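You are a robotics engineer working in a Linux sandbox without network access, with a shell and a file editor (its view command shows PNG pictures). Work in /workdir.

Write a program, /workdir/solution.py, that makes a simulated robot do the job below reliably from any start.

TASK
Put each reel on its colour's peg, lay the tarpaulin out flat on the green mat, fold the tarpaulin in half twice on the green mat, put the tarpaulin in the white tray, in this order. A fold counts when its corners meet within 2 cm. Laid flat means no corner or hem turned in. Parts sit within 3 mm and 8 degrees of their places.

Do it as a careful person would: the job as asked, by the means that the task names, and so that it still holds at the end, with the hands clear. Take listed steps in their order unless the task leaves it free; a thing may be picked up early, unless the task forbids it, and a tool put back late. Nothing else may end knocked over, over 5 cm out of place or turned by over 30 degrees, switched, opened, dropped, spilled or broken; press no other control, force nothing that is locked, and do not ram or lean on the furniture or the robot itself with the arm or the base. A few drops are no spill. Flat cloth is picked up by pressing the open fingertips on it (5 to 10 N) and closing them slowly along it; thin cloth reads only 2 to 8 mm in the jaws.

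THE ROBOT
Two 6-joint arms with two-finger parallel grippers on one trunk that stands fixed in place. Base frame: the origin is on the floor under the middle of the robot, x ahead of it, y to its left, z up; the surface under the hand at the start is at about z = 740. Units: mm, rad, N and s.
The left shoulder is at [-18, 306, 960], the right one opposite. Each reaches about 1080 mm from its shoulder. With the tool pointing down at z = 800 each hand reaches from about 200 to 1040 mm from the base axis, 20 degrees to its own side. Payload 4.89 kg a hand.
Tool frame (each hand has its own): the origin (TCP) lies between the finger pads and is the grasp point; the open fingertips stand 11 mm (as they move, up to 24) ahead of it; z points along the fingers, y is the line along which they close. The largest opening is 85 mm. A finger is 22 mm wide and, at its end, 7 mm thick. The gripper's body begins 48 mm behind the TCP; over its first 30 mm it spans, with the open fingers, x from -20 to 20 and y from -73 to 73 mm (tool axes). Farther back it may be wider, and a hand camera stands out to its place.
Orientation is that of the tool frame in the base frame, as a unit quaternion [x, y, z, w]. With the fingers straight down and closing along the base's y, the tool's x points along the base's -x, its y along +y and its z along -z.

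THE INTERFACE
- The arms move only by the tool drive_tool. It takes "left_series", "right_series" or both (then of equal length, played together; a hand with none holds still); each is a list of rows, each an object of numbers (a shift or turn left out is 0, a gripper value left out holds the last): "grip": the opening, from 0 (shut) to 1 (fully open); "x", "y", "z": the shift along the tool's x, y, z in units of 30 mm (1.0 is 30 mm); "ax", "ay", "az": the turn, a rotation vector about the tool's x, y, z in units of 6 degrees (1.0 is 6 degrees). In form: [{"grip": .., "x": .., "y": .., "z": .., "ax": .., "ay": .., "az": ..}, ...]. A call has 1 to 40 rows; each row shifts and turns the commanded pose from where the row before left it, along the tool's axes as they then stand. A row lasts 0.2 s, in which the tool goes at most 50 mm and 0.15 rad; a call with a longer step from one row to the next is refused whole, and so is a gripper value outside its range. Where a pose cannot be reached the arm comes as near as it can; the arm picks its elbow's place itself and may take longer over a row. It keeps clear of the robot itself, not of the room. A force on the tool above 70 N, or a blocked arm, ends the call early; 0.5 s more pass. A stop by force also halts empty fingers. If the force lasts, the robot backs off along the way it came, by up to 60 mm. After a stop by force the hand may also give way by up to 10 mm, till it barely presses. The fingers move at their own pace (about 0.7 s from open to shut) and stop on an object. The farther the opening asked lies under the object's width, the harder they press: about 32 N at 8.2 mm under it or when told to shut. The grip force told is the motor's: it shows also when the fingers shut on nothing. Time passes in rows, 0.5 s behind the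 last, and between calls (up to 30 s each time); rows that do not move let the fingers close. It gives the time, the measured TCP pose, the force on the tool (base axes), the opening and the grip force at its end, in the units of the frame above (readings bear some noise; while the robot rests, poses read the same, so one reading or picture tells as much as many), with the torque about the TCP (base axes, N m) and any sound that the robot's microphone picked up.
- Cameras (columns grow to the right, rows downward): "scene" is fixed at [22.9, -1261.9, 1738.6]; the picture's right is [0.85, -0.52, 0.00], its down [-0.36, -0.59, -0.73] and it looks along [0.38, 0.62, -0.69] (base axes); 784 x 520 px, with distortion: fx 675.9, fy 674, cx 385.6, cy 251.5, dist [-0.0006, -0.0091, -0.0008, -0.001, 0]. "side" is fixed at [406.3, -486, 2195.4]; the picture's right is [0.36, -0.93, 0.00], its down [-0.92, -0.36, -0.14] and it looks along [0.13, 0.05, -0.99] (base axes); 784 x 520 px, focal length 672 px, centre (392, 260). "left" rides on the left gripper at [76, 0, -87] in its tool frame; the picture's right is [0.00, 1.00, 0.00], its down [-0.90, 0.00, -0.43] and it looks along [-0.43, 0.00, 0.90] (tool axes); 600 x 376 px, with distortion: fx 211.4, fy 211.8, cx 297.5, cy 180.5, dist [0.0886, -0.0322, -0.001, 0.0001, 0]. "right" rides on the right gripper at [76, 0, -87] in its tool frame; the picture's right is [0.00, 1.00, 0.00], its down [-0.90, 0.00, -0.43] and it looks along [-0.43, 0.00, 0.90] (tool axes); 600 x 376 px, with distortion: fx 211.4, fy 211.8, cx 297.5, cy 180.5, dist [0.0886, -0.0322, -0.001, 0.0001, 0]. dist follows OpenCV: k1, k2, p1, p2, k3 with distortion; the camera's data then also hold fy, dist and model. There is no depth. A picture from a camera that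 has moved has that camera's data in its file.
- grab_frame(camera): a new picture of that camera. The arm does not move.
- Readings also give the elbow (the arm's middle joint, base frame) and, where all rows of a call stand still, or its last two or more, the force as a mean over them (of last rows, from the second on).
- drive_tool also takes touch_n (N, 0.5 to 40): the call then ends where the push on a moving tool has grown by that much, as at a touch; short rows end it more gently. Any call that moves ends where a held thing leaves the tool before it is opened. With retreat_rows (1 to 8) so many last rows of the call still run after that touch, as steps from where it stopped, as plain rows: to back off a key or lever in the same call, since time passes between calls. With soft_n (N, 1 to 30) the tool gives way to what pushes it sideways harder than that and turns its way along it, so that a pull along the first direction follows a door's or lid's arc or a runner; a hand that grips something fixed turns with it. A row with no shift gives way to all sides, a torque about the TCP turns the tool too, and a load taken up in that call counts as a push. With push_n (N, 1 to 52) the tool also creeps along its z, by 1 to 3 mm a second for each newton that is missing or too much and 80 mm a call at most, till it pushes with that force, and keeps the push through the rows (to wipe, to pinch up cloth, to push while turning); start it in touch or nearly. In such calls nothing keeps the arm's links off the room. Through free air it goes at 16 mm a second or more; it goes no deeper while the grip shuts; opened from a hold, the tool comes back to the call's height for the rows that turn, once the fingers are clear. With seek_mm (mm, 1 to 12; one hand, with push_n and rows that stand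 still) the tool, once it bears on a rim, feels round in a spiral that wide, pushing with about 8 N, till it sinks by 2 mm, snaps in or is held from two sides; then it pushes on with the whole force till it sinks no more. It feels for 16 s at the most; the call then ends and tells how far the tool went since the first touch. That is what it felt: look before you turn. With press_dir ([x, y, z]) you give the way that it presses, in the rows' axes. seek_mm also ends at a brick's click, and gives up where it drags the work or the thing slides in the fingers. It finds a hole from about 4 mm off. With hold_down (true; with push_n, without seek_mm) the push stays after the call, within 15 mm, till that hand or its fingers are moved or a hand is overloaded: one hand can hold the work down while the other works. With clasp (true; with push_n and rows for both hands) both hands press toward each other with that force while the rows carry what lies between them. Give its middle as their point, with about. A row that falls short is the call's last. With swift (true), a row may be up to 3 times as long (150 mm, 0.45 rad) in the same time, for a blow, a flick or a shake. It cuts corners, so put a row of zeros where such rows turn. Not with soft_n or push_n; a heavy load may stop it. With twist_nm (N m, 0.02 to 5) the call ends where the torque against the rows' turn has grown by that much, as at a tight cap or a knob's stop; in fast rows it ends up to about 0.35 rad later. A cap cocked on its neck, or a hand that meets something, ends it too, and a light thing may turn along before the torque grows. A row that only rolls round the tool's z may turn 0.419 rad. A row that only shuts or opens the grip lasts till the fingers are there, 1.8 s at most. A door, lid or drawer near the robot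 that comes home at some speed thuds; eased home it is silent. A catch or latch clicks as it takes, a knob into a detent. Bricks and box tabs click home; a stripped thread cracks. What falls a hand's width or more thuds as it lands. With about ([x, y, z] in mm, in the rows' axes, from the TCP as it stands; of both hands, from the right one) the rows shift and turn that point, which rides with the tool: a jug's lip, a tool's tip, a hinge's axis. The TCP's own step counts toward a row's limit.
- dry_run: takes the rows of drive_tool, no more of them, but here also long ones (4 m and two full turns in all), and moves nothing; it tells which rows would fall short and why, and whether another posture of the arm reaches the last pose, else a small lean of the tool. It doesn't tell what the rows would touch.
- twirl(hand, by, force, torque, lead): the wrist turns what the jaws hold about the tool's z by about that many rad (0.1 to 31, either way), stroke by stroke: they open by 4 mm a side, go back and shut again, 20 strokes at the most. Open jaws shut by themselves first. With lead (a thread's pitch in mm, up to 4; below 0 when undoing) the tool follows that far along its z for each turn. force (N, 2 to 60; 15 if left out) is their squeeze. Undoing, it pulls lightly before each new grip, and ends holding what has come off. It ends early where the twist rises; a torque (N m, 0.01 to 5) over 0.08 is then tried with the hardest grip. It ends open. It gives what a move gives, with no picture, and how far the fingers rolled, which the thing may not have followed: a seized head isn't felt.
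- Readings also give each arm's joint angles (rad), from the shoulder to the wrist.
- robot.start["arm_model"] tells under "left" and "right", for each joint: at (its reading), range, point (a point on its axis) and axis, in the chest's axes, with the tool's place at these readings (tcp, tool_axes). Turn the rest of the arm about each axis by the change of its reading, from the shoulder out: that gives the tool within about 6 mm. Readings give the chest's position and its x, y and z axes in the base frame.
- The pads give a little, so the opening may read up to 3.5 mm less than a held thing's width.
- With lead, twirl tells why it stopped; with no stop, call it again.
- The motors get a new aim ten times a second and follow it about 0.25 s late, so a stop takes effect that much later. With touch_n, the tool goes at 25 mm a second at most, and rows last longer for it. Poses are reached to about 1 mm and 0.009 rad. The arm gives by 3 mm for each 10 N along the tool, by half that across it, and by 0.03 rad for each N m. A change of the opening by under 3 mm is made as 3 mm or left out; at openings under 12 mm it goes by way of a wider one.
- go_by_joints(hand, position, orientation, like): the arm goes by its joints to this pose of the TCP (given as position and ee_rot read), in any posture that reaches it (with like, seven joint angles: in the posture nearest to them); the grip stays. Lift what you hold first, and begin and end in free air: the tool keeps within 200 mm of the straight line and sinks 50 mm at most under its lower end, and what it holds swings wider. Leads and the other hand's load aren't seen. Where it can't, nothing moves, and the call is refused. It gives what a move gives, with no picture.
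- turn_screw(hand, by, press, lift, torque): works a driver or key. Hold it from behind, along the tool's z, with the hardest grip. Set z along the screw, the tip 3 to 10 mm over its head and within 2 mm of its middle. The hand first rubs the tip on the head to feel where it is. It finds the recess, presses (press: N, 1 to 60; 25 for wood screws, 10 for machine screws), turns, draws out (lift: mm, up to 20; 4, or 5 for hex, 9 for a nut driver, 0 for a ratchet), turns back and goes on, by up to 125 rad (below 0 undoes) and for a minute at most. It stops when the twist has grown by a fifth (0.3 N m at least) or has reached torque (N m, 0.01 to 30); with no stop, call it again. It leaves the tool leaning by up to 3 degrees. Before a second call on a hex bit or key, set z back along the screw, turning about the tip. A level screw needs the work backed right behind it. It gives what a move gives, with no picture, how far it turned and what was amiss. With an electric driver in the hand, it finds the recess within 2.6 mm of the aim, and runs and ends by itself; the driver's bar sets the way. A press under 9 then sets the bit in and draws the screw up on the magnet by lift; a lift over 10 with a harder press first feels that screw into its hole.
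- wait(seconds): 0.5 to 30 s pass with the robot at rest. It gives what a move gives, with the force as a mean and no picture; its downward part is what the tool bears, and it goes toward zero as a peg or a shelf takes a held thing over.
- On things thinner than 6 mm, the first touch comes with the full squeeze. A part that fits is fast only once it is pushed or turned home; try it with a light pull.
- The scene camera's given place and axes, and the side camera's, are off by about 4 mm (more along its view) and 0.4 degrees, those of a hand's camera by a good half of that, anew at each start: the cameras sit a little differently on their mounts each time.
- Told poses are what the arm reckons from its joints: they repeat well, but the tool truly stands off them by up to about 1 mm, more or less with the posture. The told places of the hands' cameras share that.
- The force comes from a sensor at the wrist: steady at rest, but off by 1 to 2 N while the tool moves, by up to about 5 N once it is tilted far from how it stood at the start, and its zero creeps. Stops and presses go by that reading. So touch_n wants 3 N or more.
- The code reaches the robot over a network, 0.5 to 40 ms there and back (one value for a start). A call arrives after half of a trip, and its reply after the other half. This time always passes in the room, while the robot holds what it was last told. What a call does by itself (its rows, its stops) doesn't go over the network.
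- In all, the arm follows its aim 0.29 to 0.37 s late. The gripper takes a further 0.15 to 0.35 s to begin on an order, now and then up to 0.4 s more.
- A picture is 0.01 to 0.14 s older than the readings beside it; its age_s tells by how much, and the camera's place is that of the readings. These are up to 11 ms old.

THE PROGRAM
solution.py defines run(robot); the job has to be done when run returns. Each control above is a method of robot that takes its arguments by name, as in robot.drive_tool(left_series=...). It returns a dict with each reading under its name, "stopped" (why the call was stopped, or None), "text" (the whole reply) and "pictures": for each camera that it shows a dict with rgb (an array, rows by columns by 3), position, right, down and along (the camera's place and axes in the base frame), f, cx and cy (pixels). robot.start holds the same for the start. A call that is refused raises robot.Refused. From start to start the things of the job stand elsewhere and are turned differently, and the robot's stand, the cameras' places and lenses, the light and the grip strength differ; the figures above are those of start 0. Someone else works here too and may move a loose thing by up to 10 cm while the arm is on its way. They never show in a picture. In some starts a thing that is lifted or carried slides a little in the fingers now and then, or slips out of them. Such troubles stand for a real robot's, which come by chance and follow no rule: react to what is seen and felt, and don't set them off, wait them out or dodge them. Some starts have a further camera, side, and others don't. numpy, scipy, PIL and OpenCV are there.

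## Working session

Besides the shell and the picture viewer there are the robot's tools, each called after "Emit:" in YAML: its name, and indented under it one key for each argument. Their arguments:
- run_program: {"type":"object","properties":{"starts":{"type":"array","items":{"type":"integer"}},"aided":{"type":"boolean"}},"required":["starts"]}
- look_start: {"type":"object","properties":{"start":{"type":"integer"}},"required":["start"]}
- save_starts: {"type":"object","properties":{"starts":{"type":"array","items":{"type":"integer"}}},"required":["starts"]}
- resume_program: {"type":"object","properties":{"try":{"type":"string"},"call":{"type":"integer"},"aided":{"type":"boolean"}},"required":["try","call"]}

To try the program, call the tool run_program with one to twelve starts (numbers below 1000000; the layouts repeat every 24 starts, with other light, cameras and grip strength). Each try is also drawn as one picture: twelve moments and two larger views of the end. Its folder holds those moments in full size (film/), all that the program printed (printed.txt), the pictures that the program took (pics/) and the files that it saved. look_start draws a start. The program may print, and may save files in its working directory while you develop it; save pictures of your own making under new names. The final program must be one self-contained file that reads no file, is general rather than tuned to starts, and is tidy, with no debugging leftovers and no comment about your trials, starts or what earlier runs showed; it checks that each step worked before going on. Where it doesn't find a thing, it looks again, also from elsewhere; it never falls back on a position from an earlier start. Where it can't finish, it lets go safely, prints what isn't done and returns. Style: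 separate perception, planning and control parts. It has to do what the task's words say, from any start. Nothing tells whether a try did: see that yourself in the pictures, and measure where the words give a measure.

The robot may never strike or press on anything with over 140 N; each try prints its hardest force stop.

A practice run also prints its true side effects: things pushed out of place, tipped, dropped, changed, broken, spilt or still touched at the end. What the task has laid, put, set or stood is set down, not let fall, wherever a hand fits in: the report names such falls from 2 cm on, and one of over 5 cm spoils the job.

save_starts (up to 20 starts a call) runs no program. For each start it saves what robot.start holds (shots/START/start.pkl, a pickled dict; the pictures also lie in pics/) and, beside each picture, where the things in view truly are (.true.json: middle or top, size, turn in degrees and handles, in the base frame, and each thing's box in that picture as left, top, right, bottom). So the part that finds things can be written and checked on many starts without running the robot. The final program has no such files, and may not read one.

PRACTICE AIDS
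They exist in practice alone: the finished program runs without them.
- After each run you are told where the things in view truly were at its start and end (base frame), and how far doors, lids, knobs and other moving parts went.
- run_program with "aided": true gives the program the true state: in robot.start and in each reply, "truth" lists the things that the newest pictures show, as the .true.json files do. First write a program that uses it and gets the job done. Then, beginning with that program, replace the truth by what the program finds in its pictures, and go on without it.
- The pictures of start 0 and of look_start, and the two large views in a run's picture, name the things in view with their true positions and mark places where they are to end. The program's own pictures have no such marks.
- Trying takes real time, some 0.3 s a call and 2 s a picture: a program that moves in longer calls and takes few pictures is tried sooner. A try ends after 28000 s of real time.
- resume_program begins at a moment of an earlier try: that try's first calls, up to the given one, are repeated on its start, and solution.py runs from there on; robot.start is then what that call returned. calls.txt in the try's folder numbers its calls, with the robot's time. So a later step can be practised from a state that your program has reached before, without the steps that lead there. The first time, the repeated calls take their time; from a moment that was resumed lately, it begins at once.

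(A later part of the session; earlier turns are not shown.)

```bash
cd /workdir; cat dev/src/e_job.py
```

```text
# ======================================================================
# The job
# ======================================================================

FLAT = 10.0
EVEN = 18.0
MET = 4.5
SIZE_TOLERANCE = 25.0


class Job:
    """The steps of the job, each checked before the next begins."""

    def __init__(self, robot):
        self.rig = Rig(robot)
        self.space = self.hands = self.tray = self.pegs = self.tarp = self.sheet = self.edge = None
        self.open_side = self.lower_shift = None
        self.reels = {}
        self.vain_places = {colour: [] for colour in COLOURS}
        self.seated = set()
        self.tried, self.nudged = [], []
        self.folds_done = 0

    def steps(self):
        return ([('finding the mat, the tray and the reels', self.survey)]
                + [(f'the {colour} reel on its peg', lambda colour=colour: self.put_on_peg(colour))
                   for colour in COLOURS]
                + [('laying the tarpaulin out', self.lay_out), ('the first fold', self.fold),
                   ('the second fold', self.fold_again), ('the tarpaulin in the tray', self.stow)])

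    # ---- looking

    def search(self, find, point, height, what, yaw=None):
        """Look down at point, and then from places around it, till find(view) gives something."""
        mat = self.space.mat
        yaw = mat.angle if yaw is None else yaw
        for a, b, rise in ((0, 0, 1.0), (-60, 40, 1.15), (60, -60, 1.15), (0, -140, 1.3), (-120, 0, 1.3)):
            spot = at_height(point + a * mat.u + b * mat.v, MAT_Z)
            view = self.rig.look(self.hands, spot, rise * height, yaw, ahead=0.19 * height)
            found = None if view is None else find(view)
            if found is not None:
                return found
        raise Failed(f'{what} was not found')

    def survey(self):
        start = self.rig.robot.start
        views = [View(camera, picture) for camera, picture in start['pictures'].items()]
        found = find_mat(views) or find_mat(views + [self.rig.view(camera) for camera in start['pictures']])
        if not found:
            raise Failed('the mat was not found')
        self.space = self.rig.space = Workspace(start, *found)
        self.hands = self.space.hands_near(self.space.mat.centre)

        def overview(view):
            found = find_mat([view])
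            pegs = found and find_pegs(view, found[0].grown(330))
            tray = pegs and find_tray(view, pegs)
            return (view, found, pegs, tray) if tray else None

        self.rig.make_room({self.hands[0]: [self.rig.pose(self.hands[0])]}, 400)
        view, found, self.pegs, self.tray = self.search(overview, self.space.mat.centre, 470, 'the tray')
        self.space = self.rig.space = Workspace(start, *found)
        self.tarp = found[1]
        self.note_reels(view, self.space.mat.grown(120))
        for hand in self.hands[::-1]:
            if not self.calibrate(hand):
                self.locate_tray()
                self.calibrate(hand)

    def locate_tray(self):
        near = self.tray.outline.at(-70, 0)

        def tray_and_pegs(view):
            pegs = find_pegs(view, Rect(near, self.space.mat.angle, (600, 500)))
            tray = pegs and find_tray(view, pegs)
            return (tray, pegs) if tray else None

        self.tray, self.pegs = self.search(tray_and_pegs, near, 340, 'the tray')

    def note_reels(self, view, area):
        for colour in set(COLOURS) - self.seated:
            place = find_reel(view, area, colour, self.pegs, self.vain_places[colour])
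            if place is not None:
                self.reels[colour] = place

    def calibrate(self, hand):
        """Learn how the hand's camera sits on its mount, from the pegs' discs seen from four sides."""
        facing = bearing(self.tray.outline.centre - self.space.arms[hand].base)
        sightings = []
        for yaw in facing + np.radians([135, 45, -45, -135]):
            view = self.rig.look([hand], min(self.pegs.values(), key=heading(yaw).dot), 175, yaw)
            for colour in COLOURS if view else ():
                disc = find_round_top(view, at_height(self.pegs[colour], TRAY_FLOOR_Z), colour, DISC_RADIUS, 20)
                if disc:
                    sightings.append((view, colour, *disc))
        fit = fit_mount(sightings)
        if fit:
            self.rig.mounts[hand] = fit[0]
            self.note_pegs(fit[1])
        return bool(fit)

    def note_pegs(self, found):
        """Move the pegs to the places found, and the tray and the other pegs along with them."""
        if found:
            shift = np.mean([place - self.pegs[colour] for colour, place in found.items()], 0)
            self.pegs = {colour: found.get(colour, peg + shift) for colour, peg in self.pegs.items()}
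            self.tray = tray_beside(self.pegs, self.tray.outline.u)

    # ---- the reels

    def put_on_peg(self, colour):
        for _ in range(14):
            try:
                if colour not in self.reels and not self.look_for_reel(colour):
                    if self.sits_on_peg(colour):
                        break
                    self.reels[colour] = self.pegs[colour]
                square, upright = self.inspect_reel(colour)
                plan = upright and self.reel_plan(colour)
                if plan:
                    self.carry_reel(colour, plan)
                    break
                self.rescue(colour, square, upright)
            except Failed as failure:
                print(f'The {colour} reel: {failure}.')
                self.reels.pop(colour, None)
                for hand in filter(self.rig.holds_reel, HANDS):
                    self.rig.set_down(hand)
                self.rig.rise(HANDS)
        else:
            raise Failed(f'the {colour} reel could not be put on its peg')
        self.seated.add(colour)
        self.reels.pop(colour, None)

    def look_for_reel(self, colour):
        """Search the table from high up; returns whether the reel is seen, which it is not on or against its peg."""
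        mat = self.space.mat

        def reel_in(view):
            self.note_reels(view, Rect(mat.at(60, -90), mat.angle, (520, 900)))
            return self.reels.get(colour)

        try:
            self.search(reel_in, mat.at(0, -130), 470, 'it')
        except Failed:
            self.vain_places[colour].clear()
        return colour in self.reels

    def sits_on_peg(self, colour):
        """Whether the reel is seen on its peg from both ends of the row."""
        peg = at_height(self.pegs[colour], TRAY_FLOOR_Z)
        views = (self.rig.look(self.hands, peg, 175, self.tray.outline.angle + quarter, ahead=100)
                 for quarter in (-math.pi / 2, math.pi / 2))
        return all(view and reel_is_seated(view, peg, colour) for view in views)

    def reel_plan(self, colour):
        """The plan for taking the reel straight to its peg, or None."""
        if self.tray.outline.margin(self.reels[colour]) > 0:
            return None
        others = [place for name, place in self.reels.items() if name != colour]
        return plan_reel(self.space, self.hands, self.reels[colour], self.pegs[colour], others, self.tray)

    def inspect_reel(self, colour):
        """Look at the reel from close by; returns the square that it covers, and whether it stands upright."""
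        for _ in range(3):
            guess, plan = at_height(self.reels[colour], MAT_Z + REEL_HEIGHT), self.reel_plan(colour)
            hands = [plan.hand] if plan else self.space.hands_near(guess)
            yaw = plan.yaw if plan else bearing(guess - self.space.arms[hands[0]].base)
            view = self.rig.look(hands, guess, 145, yaw)
            if view is None:
                raise Failed('no hand gets near it')
            if self.tray.outline.margin(guess) > -40:
                others = {name: peg for name, peg in self.pegs.items() if name != colour}
                self.note_pegs(find_near_pegs(view, others, self.seated))
            del self.reels[colour]
            self.note_reels(view, Rect(guess, 0.0, (280, 280)))
            square, upright = find_near_reel(view, guess, colour, self.pegs, self.seated)
            if square:
                self.reels[colour] = at_height(square.centre, MAT_Z + REEL_HEIGHT / 2)
                if upright or apart(square.centre, guess) < 12:
                    return square, upright
            if colour not in self.reels:
                break
        self.vain_places[colour].append(guess)
        raise Failed('it is no longer where it was seen')

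    def rescue(self, colour, square, upright):
        """Bring a reel that is far off, in the tray or on its side to the middle of the mat, and stand it up."""
        rig = self.rig
        columns = [(peg, REEL_RADIUS if name in self.seated else PEG_RADIUS) for name, peg in self.pegs.items()]
        columns += [(place, REEL_RADIUS + 3) for name, place in self.reels.items() if name != colour]
        plan = plan_rescue(self.space, self.hands, square, upright, columns, self.tray, self.tried)
        if (plan is None or plan.room < 0) and self.nudge(colour, square, columns):
            return
        if plan is None:
            raise Failed('the fingers cannot get round it')
        hand, pose = plan.hand, rescue_pose(plan.place, plan.yaw, plan.lean)
        self.tried.append(plan.pick)
        rig.take_reel(hand, plan.pick, plan.opening, SHALLOW_GRIP)
        self.tried, self.nudged = [], []
        if not upright and not plan.lean:
            if rig.holds_reel_by_its_ends(hand):
                quarter = math.copysign(math.pi / 2, wrap(self.space.arms[hand].facing(pose) - plan.yaw))
                rig.set_down(hand, rescue_pose(plan.place, plan.yaw + quarter))
                rig.take_reel(hand, pose)
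            rig.travel({hand: Pose(at_height(pose.p, rig.pose(hand).p[2]), pose.R)})
            pose = rescue_pose(plan.place, plan.yaw, TIPPING_LEAN)
        rig.set_down(hand, pose)
        self.reels[colour] = plan.place

    def nudge(self, colour, square, columns):
        """Draw a hemmed-in reel to where there is more room, unless that was tried from here; returns whether."""
        plan = plan_nudge(self.space, self.hands, square, columns, self.tray)
        if plan is None or any(apart(place, square.centre) < 4 for place in self.nudged):
            return False
        self.nudged.append(square.centre)
        self.rig.slide(plan, opening=0.0)
        self.reels[colour] = plan.result.centre
        return True

    def carry_reel(self, colour, plan):
        rig = self.rig
        pick = reel_pose(self.reels[colour], plan.pick_axes)
        rig.take_reel(plan.hand, pick)
        try:
            self.seat(colour, plan)
        except Failed:
            if rig.holds_reel(plan.hand):
                rig.rise([plan.hand])
                rig.set_down(plan.hand, pick)
                self.locate_tray()
            raise

    def seat(self, colour, plan):
        rig, peg = self.rig, at_height(self.pegs[colour], TRAY_FLOOR_Z)
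        rig.travel({plan.hand: camera_over(peg, reel_pose(at_height(peg, REEL_CARRY_Z), plan.place_axes))})
        disc = find_round_top(rig.view(plan.hand), peg, colour, DISC_RADIUS, 20)
        if not disc:
            raise Failed('its peg is not where it was seen')
        peg = disc[0]
        self.note_pegs({colour: peg})
        if not rig.seat_reel(plan.hand, reel_pose(peg + REEL_HEIGHT / 2 * UP, plan.place_axes)):
            raise Failed('it did not go down over the peg')
        rig.grip([plan.hand], REEL_RELEASE)
        rig.rise([plan.hand])
        if not reel_is_seated(rig.view(plan.hand), peg, colour):
            raise Failed('it is not seen on its peg')

    # ---- the tarpaulin

    def measure(self, expected):
        """Look at the tarpaulin as a whole."""
        def whole_sheet(view):
            sheet = find_sheet(view, expected, MAT_Z + 1.5 * 2 ** self.folds_done)
            return sheet if sheet and view.project(sheet.rect.grown(8).corners() + MAT_Z * UP)[1].all() else None

        depth = np.ptp(self.space.mat.local(expected.corners())[:, 0])
        self.sheet = self.search(whole_sheet, expected.centre, 1.15 * depth + 85, 'the tarpaulin')

    def slide(self, plan):
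        if not plan:
            raise Failed('the hands cannot reach the tarpaulin where they would have to')
        self.rig.slide(plan)
        self.measure(plan.result)

    def arrange(self):
        """Smooth and move the sheet till it lies flat on the mat where both hands can fold it; returns that plan."""
        mat = self.space.mat
        for _ in range(12):
            short = slack(self.sheet.corners, TARP_SIZE).max(1)
            on_mat = mat.margin(self.sheet.corners) > 2
            stretch = short.max() > FLAT and plan_stretch(self.space, self.sheet, TARP_SIZE, short.argmax())
            for fold in fold_plans(self.space, self.sheet) if on_mat and short.max() <= FLAT else ():
                if self.rig.reaches(fold.paths):
                    return fold
            place = not stretch and place_for_fold(self.space, self.sheet.rect)
            self.slide(stretch or place and plan_pull(self.space, self.sheet.rect, place))
        raise Failed('it does not lie flat on the mat')

    def lay_out(self):
        mat = self.space.mat
        expected = Rect(self.tarp, mat.angle + math.pi / 2, TARP_SIZE)
        sheet = self.search(lambda view: find_sheet(view, expected, MAT_Z), mat.at(0, MAT_SIZE[1] / 2 - 40), 480,
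                            'the tarpaulin')
        edge = sheet.corners[0] - sheet.corners[3]
        inward = left_of(unit(edge))
        rect = Rect((sheet.corners[0] + sheet.corners[3] + inward * TARP_SIZE[0]) / 2, bearing(inward), TARP_SIZE)
        place = place_for_fold(self.space, rect)
        self.slide(place and plan_pull(self.space, rect, place))
        self.arrange()

    def corner_gaps(self, plan):
        """How far apart the corners would come to lie, judged from the lifted fold; None if they are not seen."""
        rig = self.rig
        tips = {hand: at_height(rig.tips(hand), MAT_Z + 1) for hand in HANDS}
        along = unit(tips['left'] - tips['right'])
        spread = self.sheet.rect.size[1] / 2 - FOLD_OPENING / 2 - 0.8 * plan.track[0][1]
        gaps = []
        for hand, outward in zip(HANDS, (along, -along)):
            view = rig.view(hand)
            corners = [find_corner(view, tips[hand] + 18 * outward + spread * side, unit(outward + side))
                       for side in (plan.direction, -plan.direction)]
            if any(corner is None for corner in corners):
                return None
            gaps.append([(corners[1] - corners[0]) @ along,
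                         np.diff([abs((corner - tips[hand]) @ left_of(along)) for corner in corners])[0]])
        return np.array(gaps)

    def fold(self):
        rig = self.rig
        for _ in range(6):
            plan = self.arrange()
            if rig.pinch(plan):
                paths = rig.tent(plan)
                gaps = self.corner_gaps(plan) if paths else None
                if gaps is not None and np.linalg.norm(gaps, axis=1).max() < EVEN and rig.carry(paths):
                    rig.let_slip(HANDS, RELEASE_OPENING)
                    self.open_side, self.lower_shift = -plan.direction, lower_layer_shift(self.sheet, plan.direction)
                    return self.check_fold(plan.result)
                rig.put_back(plan)
            else:
                rig.unpinch(plan)
            self.measure(self.sheet.rect)
        raise Failed('the hands got no even hold of the tarpaulin')

    def check_fold(self, expected):
        self.folds_done += 1
        self.measure(expected)
        self.check_shape(self.space.mat, 'on the mat')

    def check_shape(self, place, where):
        """The tarpaulin has to have the size that its folds give it, and to lie within place."""
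        size = np.divide(TARP_SIZE, (self.folds_done, 2))
        if np.abs(np.sort(self.sheet.rect.size) - np.sort(size)).max() > SIZE_TOLERANCE:
            raise Failed(f'it does not lie neatly folded {where}')
        if place.margin(self.sheet.corners) < -15:
            raise Failed(f'it does not lie wholly {where}')

    def half_turn(self):
        self.slide(plan_half_turn(self.space, self.sheet.rect))
        self.open_side = -self.open_side

    def loose_side(self):
        """1 if the loose corners lie on the left, seen from the table's edge, and -1 if on the right."""
        return 1 if self.open_side @ self.space.mat.v > 0 else -1

    def jut_out(self, flat, overhangs):
        """Slide the folded sheet, whose shape is that of flat, till its near hem juts out over the table's edge.

        A humped sheet looks shorter than it is, and one that juts out too far slides off the table.
        """
        mat = self.space.mat
        lengths = np.linalg.norm(flat.corners[[0, 3]] - flat.corners[[1, 2]], axis=1)
        lengths = lengths.clip(TARP_SIZE[0] / self.folds_done - 4)
        room = (mat.size[1] - flat.rect.size[1]) / 2 - 18
        side = np.clip((40 - mat.at(-mat.size[0] / 2, 0)[1]) / mat.v[1], -room, room)
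        if self.edge is None:
            self.edge = self.search(lambda view: find_table_edge(view, mat, side), mat.at(-mat.size[0] / 2, side), 300,
                                    "the table's edge")
        for _ in range(5):
            self.sheet = straightened(self.sheet, lengths)
            depths, along = self.edge.local(self.sheet.corners[[0, 3]]).T
            if np.all(abs(depths + overhangs) < 4.5) and abs(along.mean() - side) < 15:
                return Station(self.edge.at(-SCOOP_GAP, along.mean(), TABLE_Z + 5), self.edge.angle, SCOOP_LEAN)
            now = self.sheet.rect
            self.slide(plan_shift(self.space, [now, over_the_edge(self.sheet, self.edge, side, overhangs)],
                                  min(0.0, 70 - now.size[0] / 2)))
        raise Failed("its hem does not come to lie along the table's edge")

    def carry_by_hem(self, overhangs, plans):
        """Take all layers of the near hem at the table's edge, and carry it by the first usable of plans(grasp)."""
        def usable(plan):
            paths = hem_paths(plan.grips, scoop(plan.grasp) + plan.stations)
            rig.make_room(paths)
            return rig.reaches(paths)

        rig = self.rig
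        flat = self.sheet = sheet_facing(self.sheet, self.space.mat.u)
        for more in (0, 2.5, 5):
            grasp = self.jut_out(flat, overhangs + more)
            plan = next(filter(usable, plans(grasp)), None)
            if plan is None:
                raise Failed("the hands cannot reach the hem at the table's edge")
            if rig.take_hem(plan, 2 ** self.folds_done) and rig.carry(hem_paths(plan.grips, plan.stations)):
                return plan
            print('The fingers did not hold the whole hem.')
            rig.leave_hem(plan)
            self.measure(self.sheet.rect)
        raise Failed('the fingers got no hold of its hem')

    def fold_again(self):
        if self.lower_shift @ self.space.mat.u > 2:
            self.half_turn()
        side = self.loose_side()
        plan = self.carry_by_hem(np.full(2, OVERHANG),
                                 lambda grasp: second_fold_plans(self.space, self.sheet, grasp, side))
        for _ in range(3):
            offset = self.corner_offset(plan, side)
            if offset is None or length(offset) < MET:
                break
            plan = corrected(plan, *(0.6 * offset))
            if not self.rig.carry(hem_paths(plan.grips, plan.stations[-2:3:-1] + plan.stations[3:])):
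                break
        self.rig.let_slip(plan.grips, HEM_RELEASE)
        end, size = plan.stations[-1], self.sheet.rect.size / (2, 1)
        middle = end.point + (flap(self.sheet, plan.grasp) - size[0] / 2) * heading(end.angle)
        self.check_fold(Rect(middle, end.angle, size))

    def corner_offset(self, plan, side):
        """How far the held corner at side has to move ahead and to the left, to fall on the one beneath it.

        None where the camera of the hand that holds that corner has no steep view of it.
        """
        hand = 'left' if side > 0 else 'right'
        if plan.grips[hand].slant > 0.46:
            return None
        held = Rect(self.rig.tips(hand), plan.stations[-1].angle, (0, 0))
        landing = held.at(flap(self.sheet, plan.grasp) + FALL_SHORT[0], side * (HEM_INSET + FALL_SHORT[1]), MAT_Z + 2)
        corner = find_corner(self.rig.view(hand), landing, unit(held.u + side * held.v))
        return None if corner is None else held.local(corner) - held.local(landing)

    def stow(self):
        self.locate_tray()
        bay, overhangs = self.tray.bay.facing(self.space.mat.u), np.full(2, OVERHANG)
        if both_reach(self.space, bay):
            self.half_turn()
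            overhangs += np.array([7, 0])[::self.loose_side()]
        plan = self.carry_by_hem(overhangs, lambda grasp: stow_plans(self.space, self.sheet, grasp, bay))
        if len(plan.grips) == 2:
            self.rig.lay_hem(plan)
        else:
            self.rig.let_slip(plan.grips, HEM_RELEASE)
        self.measure(bay.grown(-10))
        self.check_shape(bay, 'in the tray')

    def let_go(self):
        """Set down whatever is held, and take both hands away."""
        if self.space is None:
            return
        for hand in HANDS:
            if 1.2 < self.rig.opening(hand) < REEL_RELEASE - 4:
                self.rig.set_down(hand)
        for hand in HANDS:
            self.rig.park(hand, [self.rig.pose(other_hand(hand))])


def run(robot):
    job = Job(robot)
    steps = job.steps()
    for number, (_, step) in enumerate(steps):
        try:
            step()
        except (Failed, robot.Refused) as failure:
            print(f'Stopped: {failure}.')
            print('Not done: ' + '; '.join(name for name, _ in steps[number:]) + '.')
            break
    else:
        print('Done.')
    job.let_go()
```

```bash
cd /workdir; sed -n 1,400p dev/src/c_planning.py
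```

```text
# ======================================================================
# Planning
# ======================================================================

REEL_OPENING = 50.0
REEL_GRIP = 21.0
REEL_RELEASE = 38.0
REEL_CARRY_Z = PEG_TOP_Z + 10 + REEL_HEIGHT / 2
TIPPING_LEAN = 1.13
SLIDE_OPENING = 42.0
SLIDE_INSET = 34.0
FOLD_OPENING = 42.0
FOLD_INSET = 12.0
FOLD_SKEW = 0.3
TENT_HEIGHT = 50.0
LAY_LEAN = 0.5
LAY_HEIGHT = 7.0
OVERHANG = 25.0
HEM_INSET = 20.0
SCOOP_LEAN = 0.7
SCOOP_DEPTH = 40.0
SCOOP_GAP = 5.0
HEM_LEAN = 0.2
HEM_HEIGHT = 12.0
PEAK = 2.0
# How far inside the far corner, ahead and aside, the second fold ends: the lowest corner lies hidden beneath it.
FALL_SHORT = (4.0, 2.5)
HEM_RELEASE = 20.0
BAY_RELEASE = 34.0
HITCH = 130.0
DRAG_LEAN = 0.45
# The way of a drawn corner: along the bay's u and v from its middle, and above the table.
DRAG_MARKS = ((-100, 215, 25), (-50, 135, 50), (-25, 80, 50), (5, 20, 30), (64, -62, 20))

ReelPlan = namedtuple('ReelPlan', 'hand yaw pick_axes place_axes')
RescuePlan = namedtuple('RescuePlan', 'hand pick lean opening room place yaw')
SlidePlan = namedtuple('SlidePlan', 'paths result')
PinchPlan = namedtuple('PinchPlan', 'spots axes direction track paths result')
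Station = namedtuple('Station', 'point angle lean opening', defaults=[0.0])
Grip = namedtuple('Grip', 'aside slant camera_side')
HemPlan = namedtuple('HemPlan', 'grips grasp stations')


class Arm:
    """The inverse kinematics of one arm, elbow up, as spheres that cover its links."""

    UPPER_ARM, FOREARM, WRIST_OFFSET, WRIST, TOOL = 425.0, 392.0, 134.0, 100.0, 242.0
    STRETCH = 803.0
    SHOULDER_ROOM = 166.0
    ROLL = 2.85
    RADII = np.array([64, 55, 55, 65, 65, 50, 48, 62, 60, 60, 45, 38, 38, 28])

    def __init__(self, hand, start):
        self.base = np.array(start['arm_model'][hand]['point'][0]) + start['chest position']
        self.side = 1 if hand == 'left' else -1

    def facing(self, pose):
        """The bearing of the arm's plane."""
        wrist = pose.p - self.TOOL * pose.R[:, 2] - self.base
        return bearing(wrist) + self.side * math.asin(min(1.0, self.WRIST_OFFSET / math.hypot(*wrist[:2])))

    def links(self, pose, reserve=0.0):
        """Centres of the spheres, or None where the arm cannot take the pose."""
        x, y, z = pose.R.T
        ahead = heading(self.facing(pose))
        outward = self.side * left_of(ahead)
        wrist_axis = unit((z @ ahead) * UP - z[2] * ahead)
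        wrist = pose.p - self.TOOL * z
        bend = wrist - self.WRIST * wrist_axis
        end = bend + self.WRIST_OFFSET * outward
        span = length(end - self.base)
        if (apart(end, self.base) < self.SHOULDER_ROOM - 0.1 * (end[2] - self.base[2]) or span > self.STRETCH - reserve
                or x @ wrist_axis > -math.cos(self.ROLL)):
            return None
        slope = math.atan2(end[2] - self.base[2], (end - self.base) @ ahead) + math.acos(
            (span ** 2 + self.UPPER_ARM ** 2 - self.FOREARM ** 2) / (2 * span * self.UPPER_ARM))
        elbow = self.base + self.UPPER_ARM * (math.cos(slope) * ahead + math.sin(slope) * UP)
        upper_arm = [self.base + share * (elbow - self.base) - 138 * outward for share in (0.15, 0.45, 0.72, 1)]
        return np.array([*upper_arm, elbow, (2 * elbow + end) / 3, (elbow + 2 * end) / 3, end, bend, wrist,
                         pose.p - 150 * z, pose.p - 75 * z + 35 * y, pose.p - 75 * z - 35 * y,
                         pose.p + pose.R @ CAMERA_IN_TOOL])


class Workspace:
    """Where the arms may be: in reach, clear of each other, and short of whatever is behind the tarpaulin."""

    def __init__(self, start, mat, tarp):
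        self.arms = {hand: Arm(hand, start) for hand in HANDS}
        self.mat = mat
        self.limit = mat.local(tarp)[1] + 100

    def hands_near(self, point):
        return sorted(HANDS, key=lambda hand: apart(self.arms[hand].base, point))

    def fits(self, hand, poses, reserve=0.0):
        for pose in poses:
            links = self.arms[hand].links(pose, reserve)
            if links is None or np.max(self.mat.local(links)[:, 1] + Arm.RADII) > self.limit - reserve:
                return False
        return True

    def gap(self, poses):
        """The room between the two arms at {hand: pose}."""
        left, right = (self.arms[hand].links(poses[hand], -13) for hand in HANDS)
        if left is None or right is None:
            return math.inf
        return np.min(np.linalg.norm(left[:, None] - right, axis=-1) - Arm.RADII[:, None] - Arm.RADII)

    def routes(self, starts, goals):
        """Straight ways between poses, {hand: poses}, on which no wrist rolls through its stop."""
        ends = {}
        for hand, goal in goals.items():
            ends[hand] = []
            for pose in (starts[hand], goal):
                yaw, lean = yaw_and_lean(pose.R)
                facing = self.arms[hand].facing(pose)
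                ends[hand].append(np.array([*pose.p, facing + wrap(yaw - facing), *lean]))
        parts = max(math.ceil(max(length(b[:3] - a[:3]) / 120, length(b[3:] - a[3:]) / 0.42, 1))
                    for a, b in ends.values())
        return {hand: [Pose(x[:3], pointing(x[3], x[4:])) for x in np.linspace(a, b, parts + 1)[1:]]
                for hand, (a, b) in ends.items()}

    def parking(self, hand, now, other, other_poses):
        """A drawn-in pose, as near to the present one as leaves the other arm room."""
        base = self.arms[hand].base
        options = []
        for swing in np.arange(-0.9, 1.0, 0.15):
            angle = bearing(now.p - base) + swing
            pose = Pose(at_height(base + 410 * heading(angle), TABLE_Z + 300), pointing(angle))
            if abs(angle) < 1.2 and self.fits(hand, [pose]):
                room = min(self.gap({hand: pose, other: theirs}) for theirs in other_poses)
                options.append((min(room, 130) - 20 * abs(swing), pose))
        return max(options, key=lambda option: option[0])[1] if options else now

    def look_pose(self, hand, point, height, yaw, ahead=0.0):
        """A pose with the camera at this height over point, leaning out or in as far as the reach demands."""
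        outward = heading(bearing(point - self.arms[hand].base))
        for lean in sorted(np.arange(-8, 19) * 0.05, key=abs):
            axes = pointing(yaw, lean * outward)
            pose = Pose(point - axes @ (CAMERA_IN_TOOL + [-ahead, 0, height]), axes)
            if pose.p[2] > PEG_TOP_Z + 20 and self.fits(hand, [pose], reserve=5):
                return pose
        return None


def cheapest(options):
    """The plan of the cheapest (cost, plan), or None if there is none."""
    return min(options, key=lambda option: option[0], default=(0, None))[1]


def reel_pose(centre, axes):
    """The pose in which the pads hold the upper part of an upright reel with this centre."""
    return Pose(centre + 3 * UP - 13 * axes[:, 2], axes)


def camera_over(point, pose):
    """The pose shifted level so that its camera is over point."""
    return Pose(at_height(point - pose.R @ CAMERA_IN_TOOL, pose.p[2]), pose.R)


def plan_reel(space, hands, reel, peg, others, tray):
    """The hand and the tool's axes for taking the reel and for setting it on its peg."""
    def usable(hand, place, axes):
        high = reel_pose(at_height(place, REEL_CARRY_Z), axes)
        low = reel_pose(at_height(place, MAT_Z + REEL_HEIGHT / 2), axes)
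        return space.fits(hand, [low, high, camera_over(place, high)], reserve=5)

    def room(yaw):
        fingers = [reel + side * (REEL_OPENING / 2 + 6) * left_of(heading(yaw)) for side in (-1, 1)]
        return min([apart(finger, other) - REEL_RADIUS for finger in fingers for other in others]
                   + [-tray.outline.margin(finger) for finger in fingers] + [40])

    to_reel = math.copysign(1, tray.outline.v @ (reel - peg))
    along_row = [tray.outline.angle + side * math.pi / 2 + slant
                 for slant in (0, 0.3, -0.3, 0.6, -0.6) for side in (to_reel, -to_reel)]
    for lean, hand in itertools.product((0.0, 0.17, 0.34), hands):
        def axes(yaw, lean=lean):
            return pointing(yaw, lean * heading(yaw))
        place = next((yaw for yaw in along_row if usable(hand, peg, axes(yaw))), None)
        if place is None:
            continue
        picks = [place + change for change in np.linspace(-math.pi, math.pi, 25)]
        picks = [yaw for yaw in picks if room(yaw) > 14 and usable(hand, reel, axes(yaw))]
        if picks:
            pick = max(picks, key=lambda yaw, place=place: room(yaw) - 4 * abs(yaw - place))
            return ReelPlan(hand, pick, axes(pick), axes(place))
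    return None


def rescue_pose(centre, yaw, lean=0.0):
    """The pose in which the pads reach a little past the reel's middle; a lean leaves the camera uppermost."""
    axes = pointing(yaw, -lean * heading(yaw))
    return Pose(centre - 16 * axes[:, 2] + 4 * lean * UP, axes)


def past_walls(tray, reel, point):
    """How far point lies past the middle of the tray's outer wall and, for a reel inside, of its divider."""
    distances = [tray.outline.margin(point) - WALL / 2, tray.outline.local(point)[0] + PEGS_TO_TRAY - PEGS_TO_DIVIDER]
    return np.array(distances if tray.outline.margin(reel.centre) > 0 else distances[:1])


def finger_room(tray, reel, columns, centre, yaw, opening):
    """The room between fingers that come down around centre and the walls or the columns, each (place, radius)."""
    reel_past = past_walls(tray, reel, reel.centre)
    rooms = [8]
    for side in (-1, 1):
        finger = Rect(centre + side * (opening / 2 + 4) * left_of(heading(yaw)), yaw, (22, 8))
        sides = np.sign(np.where(abs(reel_past) < 8, past_walls(tray, reel, finger.centre), reel_past))
        rooms += [np.min(past_walls(tray, reel, corner) * sides) - WALL / 2 for corner in finger.corners()]
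        rooms += [length(np.maximum(abs(finger.local(place)) - finger.size / 2, 0)) - radius
                  for place, radius in columns]
    return min(rooms)


def plan_rescue(space, hands, reel, upright, columns, tray, tried):
    """How to take a fallen or far reel from among the columns, and where to put it down.

    The poses that were tried in vain come last.
    """
    z = (TRAY_FLOOR_Z if tray.outline.margin(reel.centre) > 0 else MAT_Z) + REEL_RADIUS
    yaws = reel.angle + np.linspace(0, 2 * math.pi, 24 if upright else 4, endpoint=False)
    picks = []
    for yaw, shift, opening in itertools.product(yaws, np.linspace(-1, 1, 7) * (7 if upright else 9), (44.0, 35.0)):
        centre = at_height(reel.centre + shift * heading(yaw), z)
        room = finger_room(tray, reel, columns, centre, yaw, opening)
        repeats = sum(apart(pose.p, centre) < 5 and abs(pose.R[:, 1] @ heading(yaw)) < 0.4 for pose in tried)
        if room > -5:
            picks.append((room - 0.2 * abs(shift) + 0.05 * opening - 4 * repeats, centre, yaw, opening, room))
    picks.sort(key=lambda option: -option[0])
    for lean, (_, centre, yaw, opening, room), hand in itertools.product((0, 0.3, -0.3, 0.6, 0.9), picks, hands):
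        pick = rescue_pose(centre, yaw, lean)
        if space.fits(hand, [pick, raised(pick, 60)], reserve=5):
            leans = [lean] if upright or lean else [0, TIPPING_LEAN]
            place = _free_place(space, hand, leans, [place for place, _ in columns])
            if place:
                return RescuePlan(hand, pick, lean, opening, room, *place)
    return None


def plan_nudge(space, hands, reel, columns, tray):
    """Shut fingertips press on a hemmed-in reel and draw it along the tray's walls, the way that is most open."""
    def openness(angle):
        points = [reel.centre + way * heading(angle) for way in (8, 16, 24, 32)]
        return sum(min(REEL_RADIUS, *(abs(past_walls(tray, reel, point)) - WALL / 2),
                       *(apart(point, place) - radius for place, radius in columns)) for point in points)

    angle = max(tray.outline.angle + np.arange(4) * math.pi / 2, key=openness)
    points = [at_height(reel.centre + way * heading(angle), TRAY_RIM_Z) for way in (2, 21)]
    for lean, hand, yaw in itertools.product((0, 0.25, 0.5), hands, (angle, angle + math.pi)):
        axes = pointing(yaw, lean * heading(bearing(reel.centre - space.arms[hand].base)))
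        poses = [tips_at(point - 14 * axes[:, 2], axes) for point in points]
        if space.fits(hand, poses + [raised(poses[0], 62)], reserve=5):
            return SlidePlan({hand: poses}, Rect(np.mean(points, 0), reel.angle, reel.size))
    return None


def _free_place(space, hand, leans, others):
    """The place on the mat and the yaw that give the leaning hand most room."""
    options = []
    for a, b, yaw in itertools.product(range(-120, 41, 40), range(-120, 81, 40), np.radians(range(0, 360, 45))):
        place = space.mat.at(a, b, MAT_Z + REEL_RADIUS)
        body = [place + distance * heading(yaw) for distance in (0, 50, 100)]
        room = min(apart(point, other) for point in body for other in others)
        options.append((min(room, 110, 2 * space.mat.grown(30).margin(body[-1])) - 0.05 * math.hypot(a, b), place, yaw))
    for _, place, yaw in sorted(options, key=lambda option: -option[0]):
        poses = [raised(rescue_pose(place, yaw, lean), height) for height in (60, 0) for lean in leans]
        if space.fits(hand, poses, reserve=15):
            if np.min((space.arms[hand].links(poses[-1])[:, 2] - Arm.RADII)[:-4]) > PEG_TOP_Z + 10:
                return place, yaw
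    return None


def trailing(now, spot, legs):
    """The rectangles that a sheet passes as it trails behind the drawn spot.

    Each leg is (slant, distance): the spot moves at that slant to the line from the sheet's middle.
    """
    hitch = length(spot) + (0.27 * length(now.size)) ** 2 / length(spot)
    slants, steps = np.repeat(np.reshape(legs, (-1, 2)) * [1, 1 / 3], 3, axis=0).T
    swings = steps * np.sin(slants) / hitch
    angles = now.angle + np.cumsum(swings)
    moves = steps * np.exp(1j * (angles - swings / 2 + bearing(spot) + slants))
    centres = complex(*now.at(*spot)[:2]) + np.cumsum(moves) - complex(*spot) * np.exp(1j * angles)
    return [Rect((centre.real, centre.imag), angle, now.size) for centre, angle in zip(centres, angles)]


def _press_paths(space, hand, points, angles):
    """The ways (cost, poses) in which a hand can press on the cloth all along these points."""
    paths = []
    for lean, quarter in itertools.product((0, 0.2, -0.2, 0.4, -0.4), range(4)):
        yaws = np.array(angles) + quarter * math.pi / 2
        poses = [raised(tips_at(at_height(point, MAT_Z + 2), pointing(yaw, lean * heading(yaw)), SLIDE_OPENING),
                        11 * abs(lean)) for point, yaw in zip(points, yaws)]
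        if space.fits(hand, poses + [raised(poses[0], 62)], reserve=5):
            paths.append((abs(lean) + 0.01 * abs(wrap(yaws[0] - space.arms[hand].facing(poses[0]))), poses))
    return sorted(paths, key=lambda path: path[0])


def plan_pull(space, now, goal):
    """One hand presses near the sheet's rim and draws it toward goal; cloth that is pushed or twisted rucks up."""
    start = space.mat.local(now.corners())
    low = np.minimum(start.min(0), -space.mat.size / 2 - (45, 15))
    high = np.maximum(start.max(0), space.mat.size / 2 + (150, 60))

    def misfit(legs, spot, goal):
        corners = np.array([stage.corners() for stage in trailing(now, spot, legs)[2::3]])
        local = space.mat.local(corners)
        beyond = np.maximum(local - high, low - local).clip(0)
        strain = np.sqrt(legs[1::2] + 1) * (0.1 + 0.25 * legs[::2] ** 2)
        return np.concatenate([(corners[-1] - goal.corners()).ravel() / 2, beyond.ravel(), strain])

    options = []
    for shares, flip in itertools.product(itertools.product((-1, 0, 1), repeat=2), (-math.pi, 0, math.pi)):
        turned = Rect(goal.centre, goal.angle + flip, now.size)
        if any(shares) and abs(turned.angle - now.angle) < 2.2:
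            spot = (now.size / 2 - SLIDE_INSET) * shares
            fit = least_squares(misfit, [0, 5] * 3, bounds=([-1.35, 0] * 3, [1.35, 400] * 3), x_scale=[1, 200] * 3,
                                args=(spot, turned), max_nfev=20)
            options.append((fit.cost, spot, [now] + trailing(now, spot, fit.x)))
    plans = []
    for cost, spot, stages in sorted(options, key=lambda option: option[0])[:8]:
        for hand in HANDS:
            paths = _press_paths(space, hand, [stage.at(*spot) for stage in stages], [stage.angle for stage in stages])
            plans += [(cost + 100 * lean, SlidePlan({hand: poses}, stages[-1])) for lean, poses in paths[:1]]
    return cheapest(plans)


def slack(corners, size):
    """How much each side falls short of its length, as [axis][side]."""
    return np.array([[size[0] - apart(corners[0], corners[1]), size[0] - apart(corners[3], corners[2])],
                     [size[1] - apart(corners[0], corners[3]), size[1] - apart(corners[1], corners[2])]])


def plan_stretch(space, sheet, size, axis):
    """Two hands press near opposite hems and draw the slack out of the sheet, along the side that has most."""
    first, second = slack(sheet.corners, size)[axis].clip(0.1)
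    ends = sheet.corners[[[0, 3], [1, 2]] if axis == 0 else [[0, 1], [3, 2]]]
    for share in np.clip(1.5 * (second - first) / (second + first), -1, 1) * np.array([1, 0.6, 0.3, 0]):
        weight = 0.5 + share * (0.5 - SLIDE_INSET / size[1 - axis])
        hems = [at_height((1 - weight) * one + weight * other, 0) for one, other in ends]
        outward = unit(hems[1] - hems[0])
        travel = max(0.0, size[axis] - apart(*hems)) / 2 + 3
        lines = [[hem + side * outward * distance for distance in (-SLIDE_INSET + 6, -SLIDE_INSET + 6 + travel)]
                 for hem, side in zip(hems, (-1, 1))]
        pairs = [(left[0] + right[0], left[1], right[1]) for order in (lines, lines[::-1])
                 for left, right in itertools.product(*(_press_paths(space, hand, line, [sheet.rect.angle] * 2)
                                                        for hand, line in zip(HANDS, order)))]
        for _, *paths in sorted(pairs, key=lambda pair: pair[0]):
            if all(space.gap(dict(zip(HANDS, poses))) > 15 for poses in zip(*paths)):
                return SlidePlan(dict(zip(HANDS, paths)), Rect(sheet.rect.centre, sheet.rect.angle, size))
    return None


def track_poses(spot, axes, direction, track):
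    """Poses of shut fingers along a track of (advance, height, lean), the fingertips trailing."""
    return [tips_at(spot + advance * direction + height * UP, tilt(-lean * direction) @ axes)
            for advance, height, lean in track]


def fold_line(sheet):
    """The two places to pinch, so that the corners meet when the sheet hangs from them, and half its length."""
    corners = sheet.corners
    first, second = (corners[0] + corners[3]) / 2, (corners[1] + corners[2]) / 2
    middle, across = (first + second) / 2, (corners[3] - corners[0] + corners[2] - corners[1]) / 2
    along = -left_of(unit(across))
    along = unit(along + FOLD_SKEW * (unit(second - first) - along))
    reach, aside = Rect(middle, bearing(along), (0, 0)).local(sheet.outline).T
    spots = []
    for end, inward in ((first, 1), (second, -1)):
        hem = reach[(abs(aside) < 25) & (abs(reach - (end - middle) @ along) < 30)]
        edge = np.median(hem) if len(hem) else (end - middle) @ along
        spots.append(at_height(middle + along * (edge + inward * FOLD_INSET), MAT_Z + 1))
    return spots, length(across) / 2


def lower_layer_shift(sheet, direction):
    """Which way the lower half of a skewed sheet will stick out, once it is folded and laid down along direction."""
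    corners = sheet.corners
    across = corners[3] - corners[0] + corners[2] - corners[1]
    crease = unit(corners[1] - corners[0] + corners[2] - corners[3])
    return crease * (across @ crease) * math.copysign(0.5, across @ direction)


def hang_and_lay(hang, end):
    """The track that lifts a sheet till it hangs, and draws it flat with a shallow touchdown."""
    landing = [(0, hang + 16, 0), (18, hang + 2, 0), (62, hang - 16, 0), (98, hang - 40, 0),
               (58 + hang, LAY_HEIGHT, LAY_LEAN)]
    start = end - landing[-1][0]
    return [(0, TENT_HEIGHT, 0), (0, hang + 20, 0)] + [(start + way, height, lean) for way, height, lean in landing]


def fold_plans(space, sheet, reserve=0.0):
    """The ways, best first, in which two hands pinch the fold's ends, lift the sheet and lay its halves down."""
    spots, half = fold_line(sheet)
    along = unit(spots[1] - spots[0])
    middle = (spots[0] + spots[1]) / 2
    weak = space.arms[space.hands_near(middle)[1]]
    directions = sorted((left_of(along), -left_of(along)), key=lambda way: way @ (middle - weak.base))
    left_first = apart(spots[0], weak.base) < apart(spots[1], weak.base)
    spots = dict(zip(HANDS, spots if left_first == (weak.side > 0) else spots[::-1]))
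```

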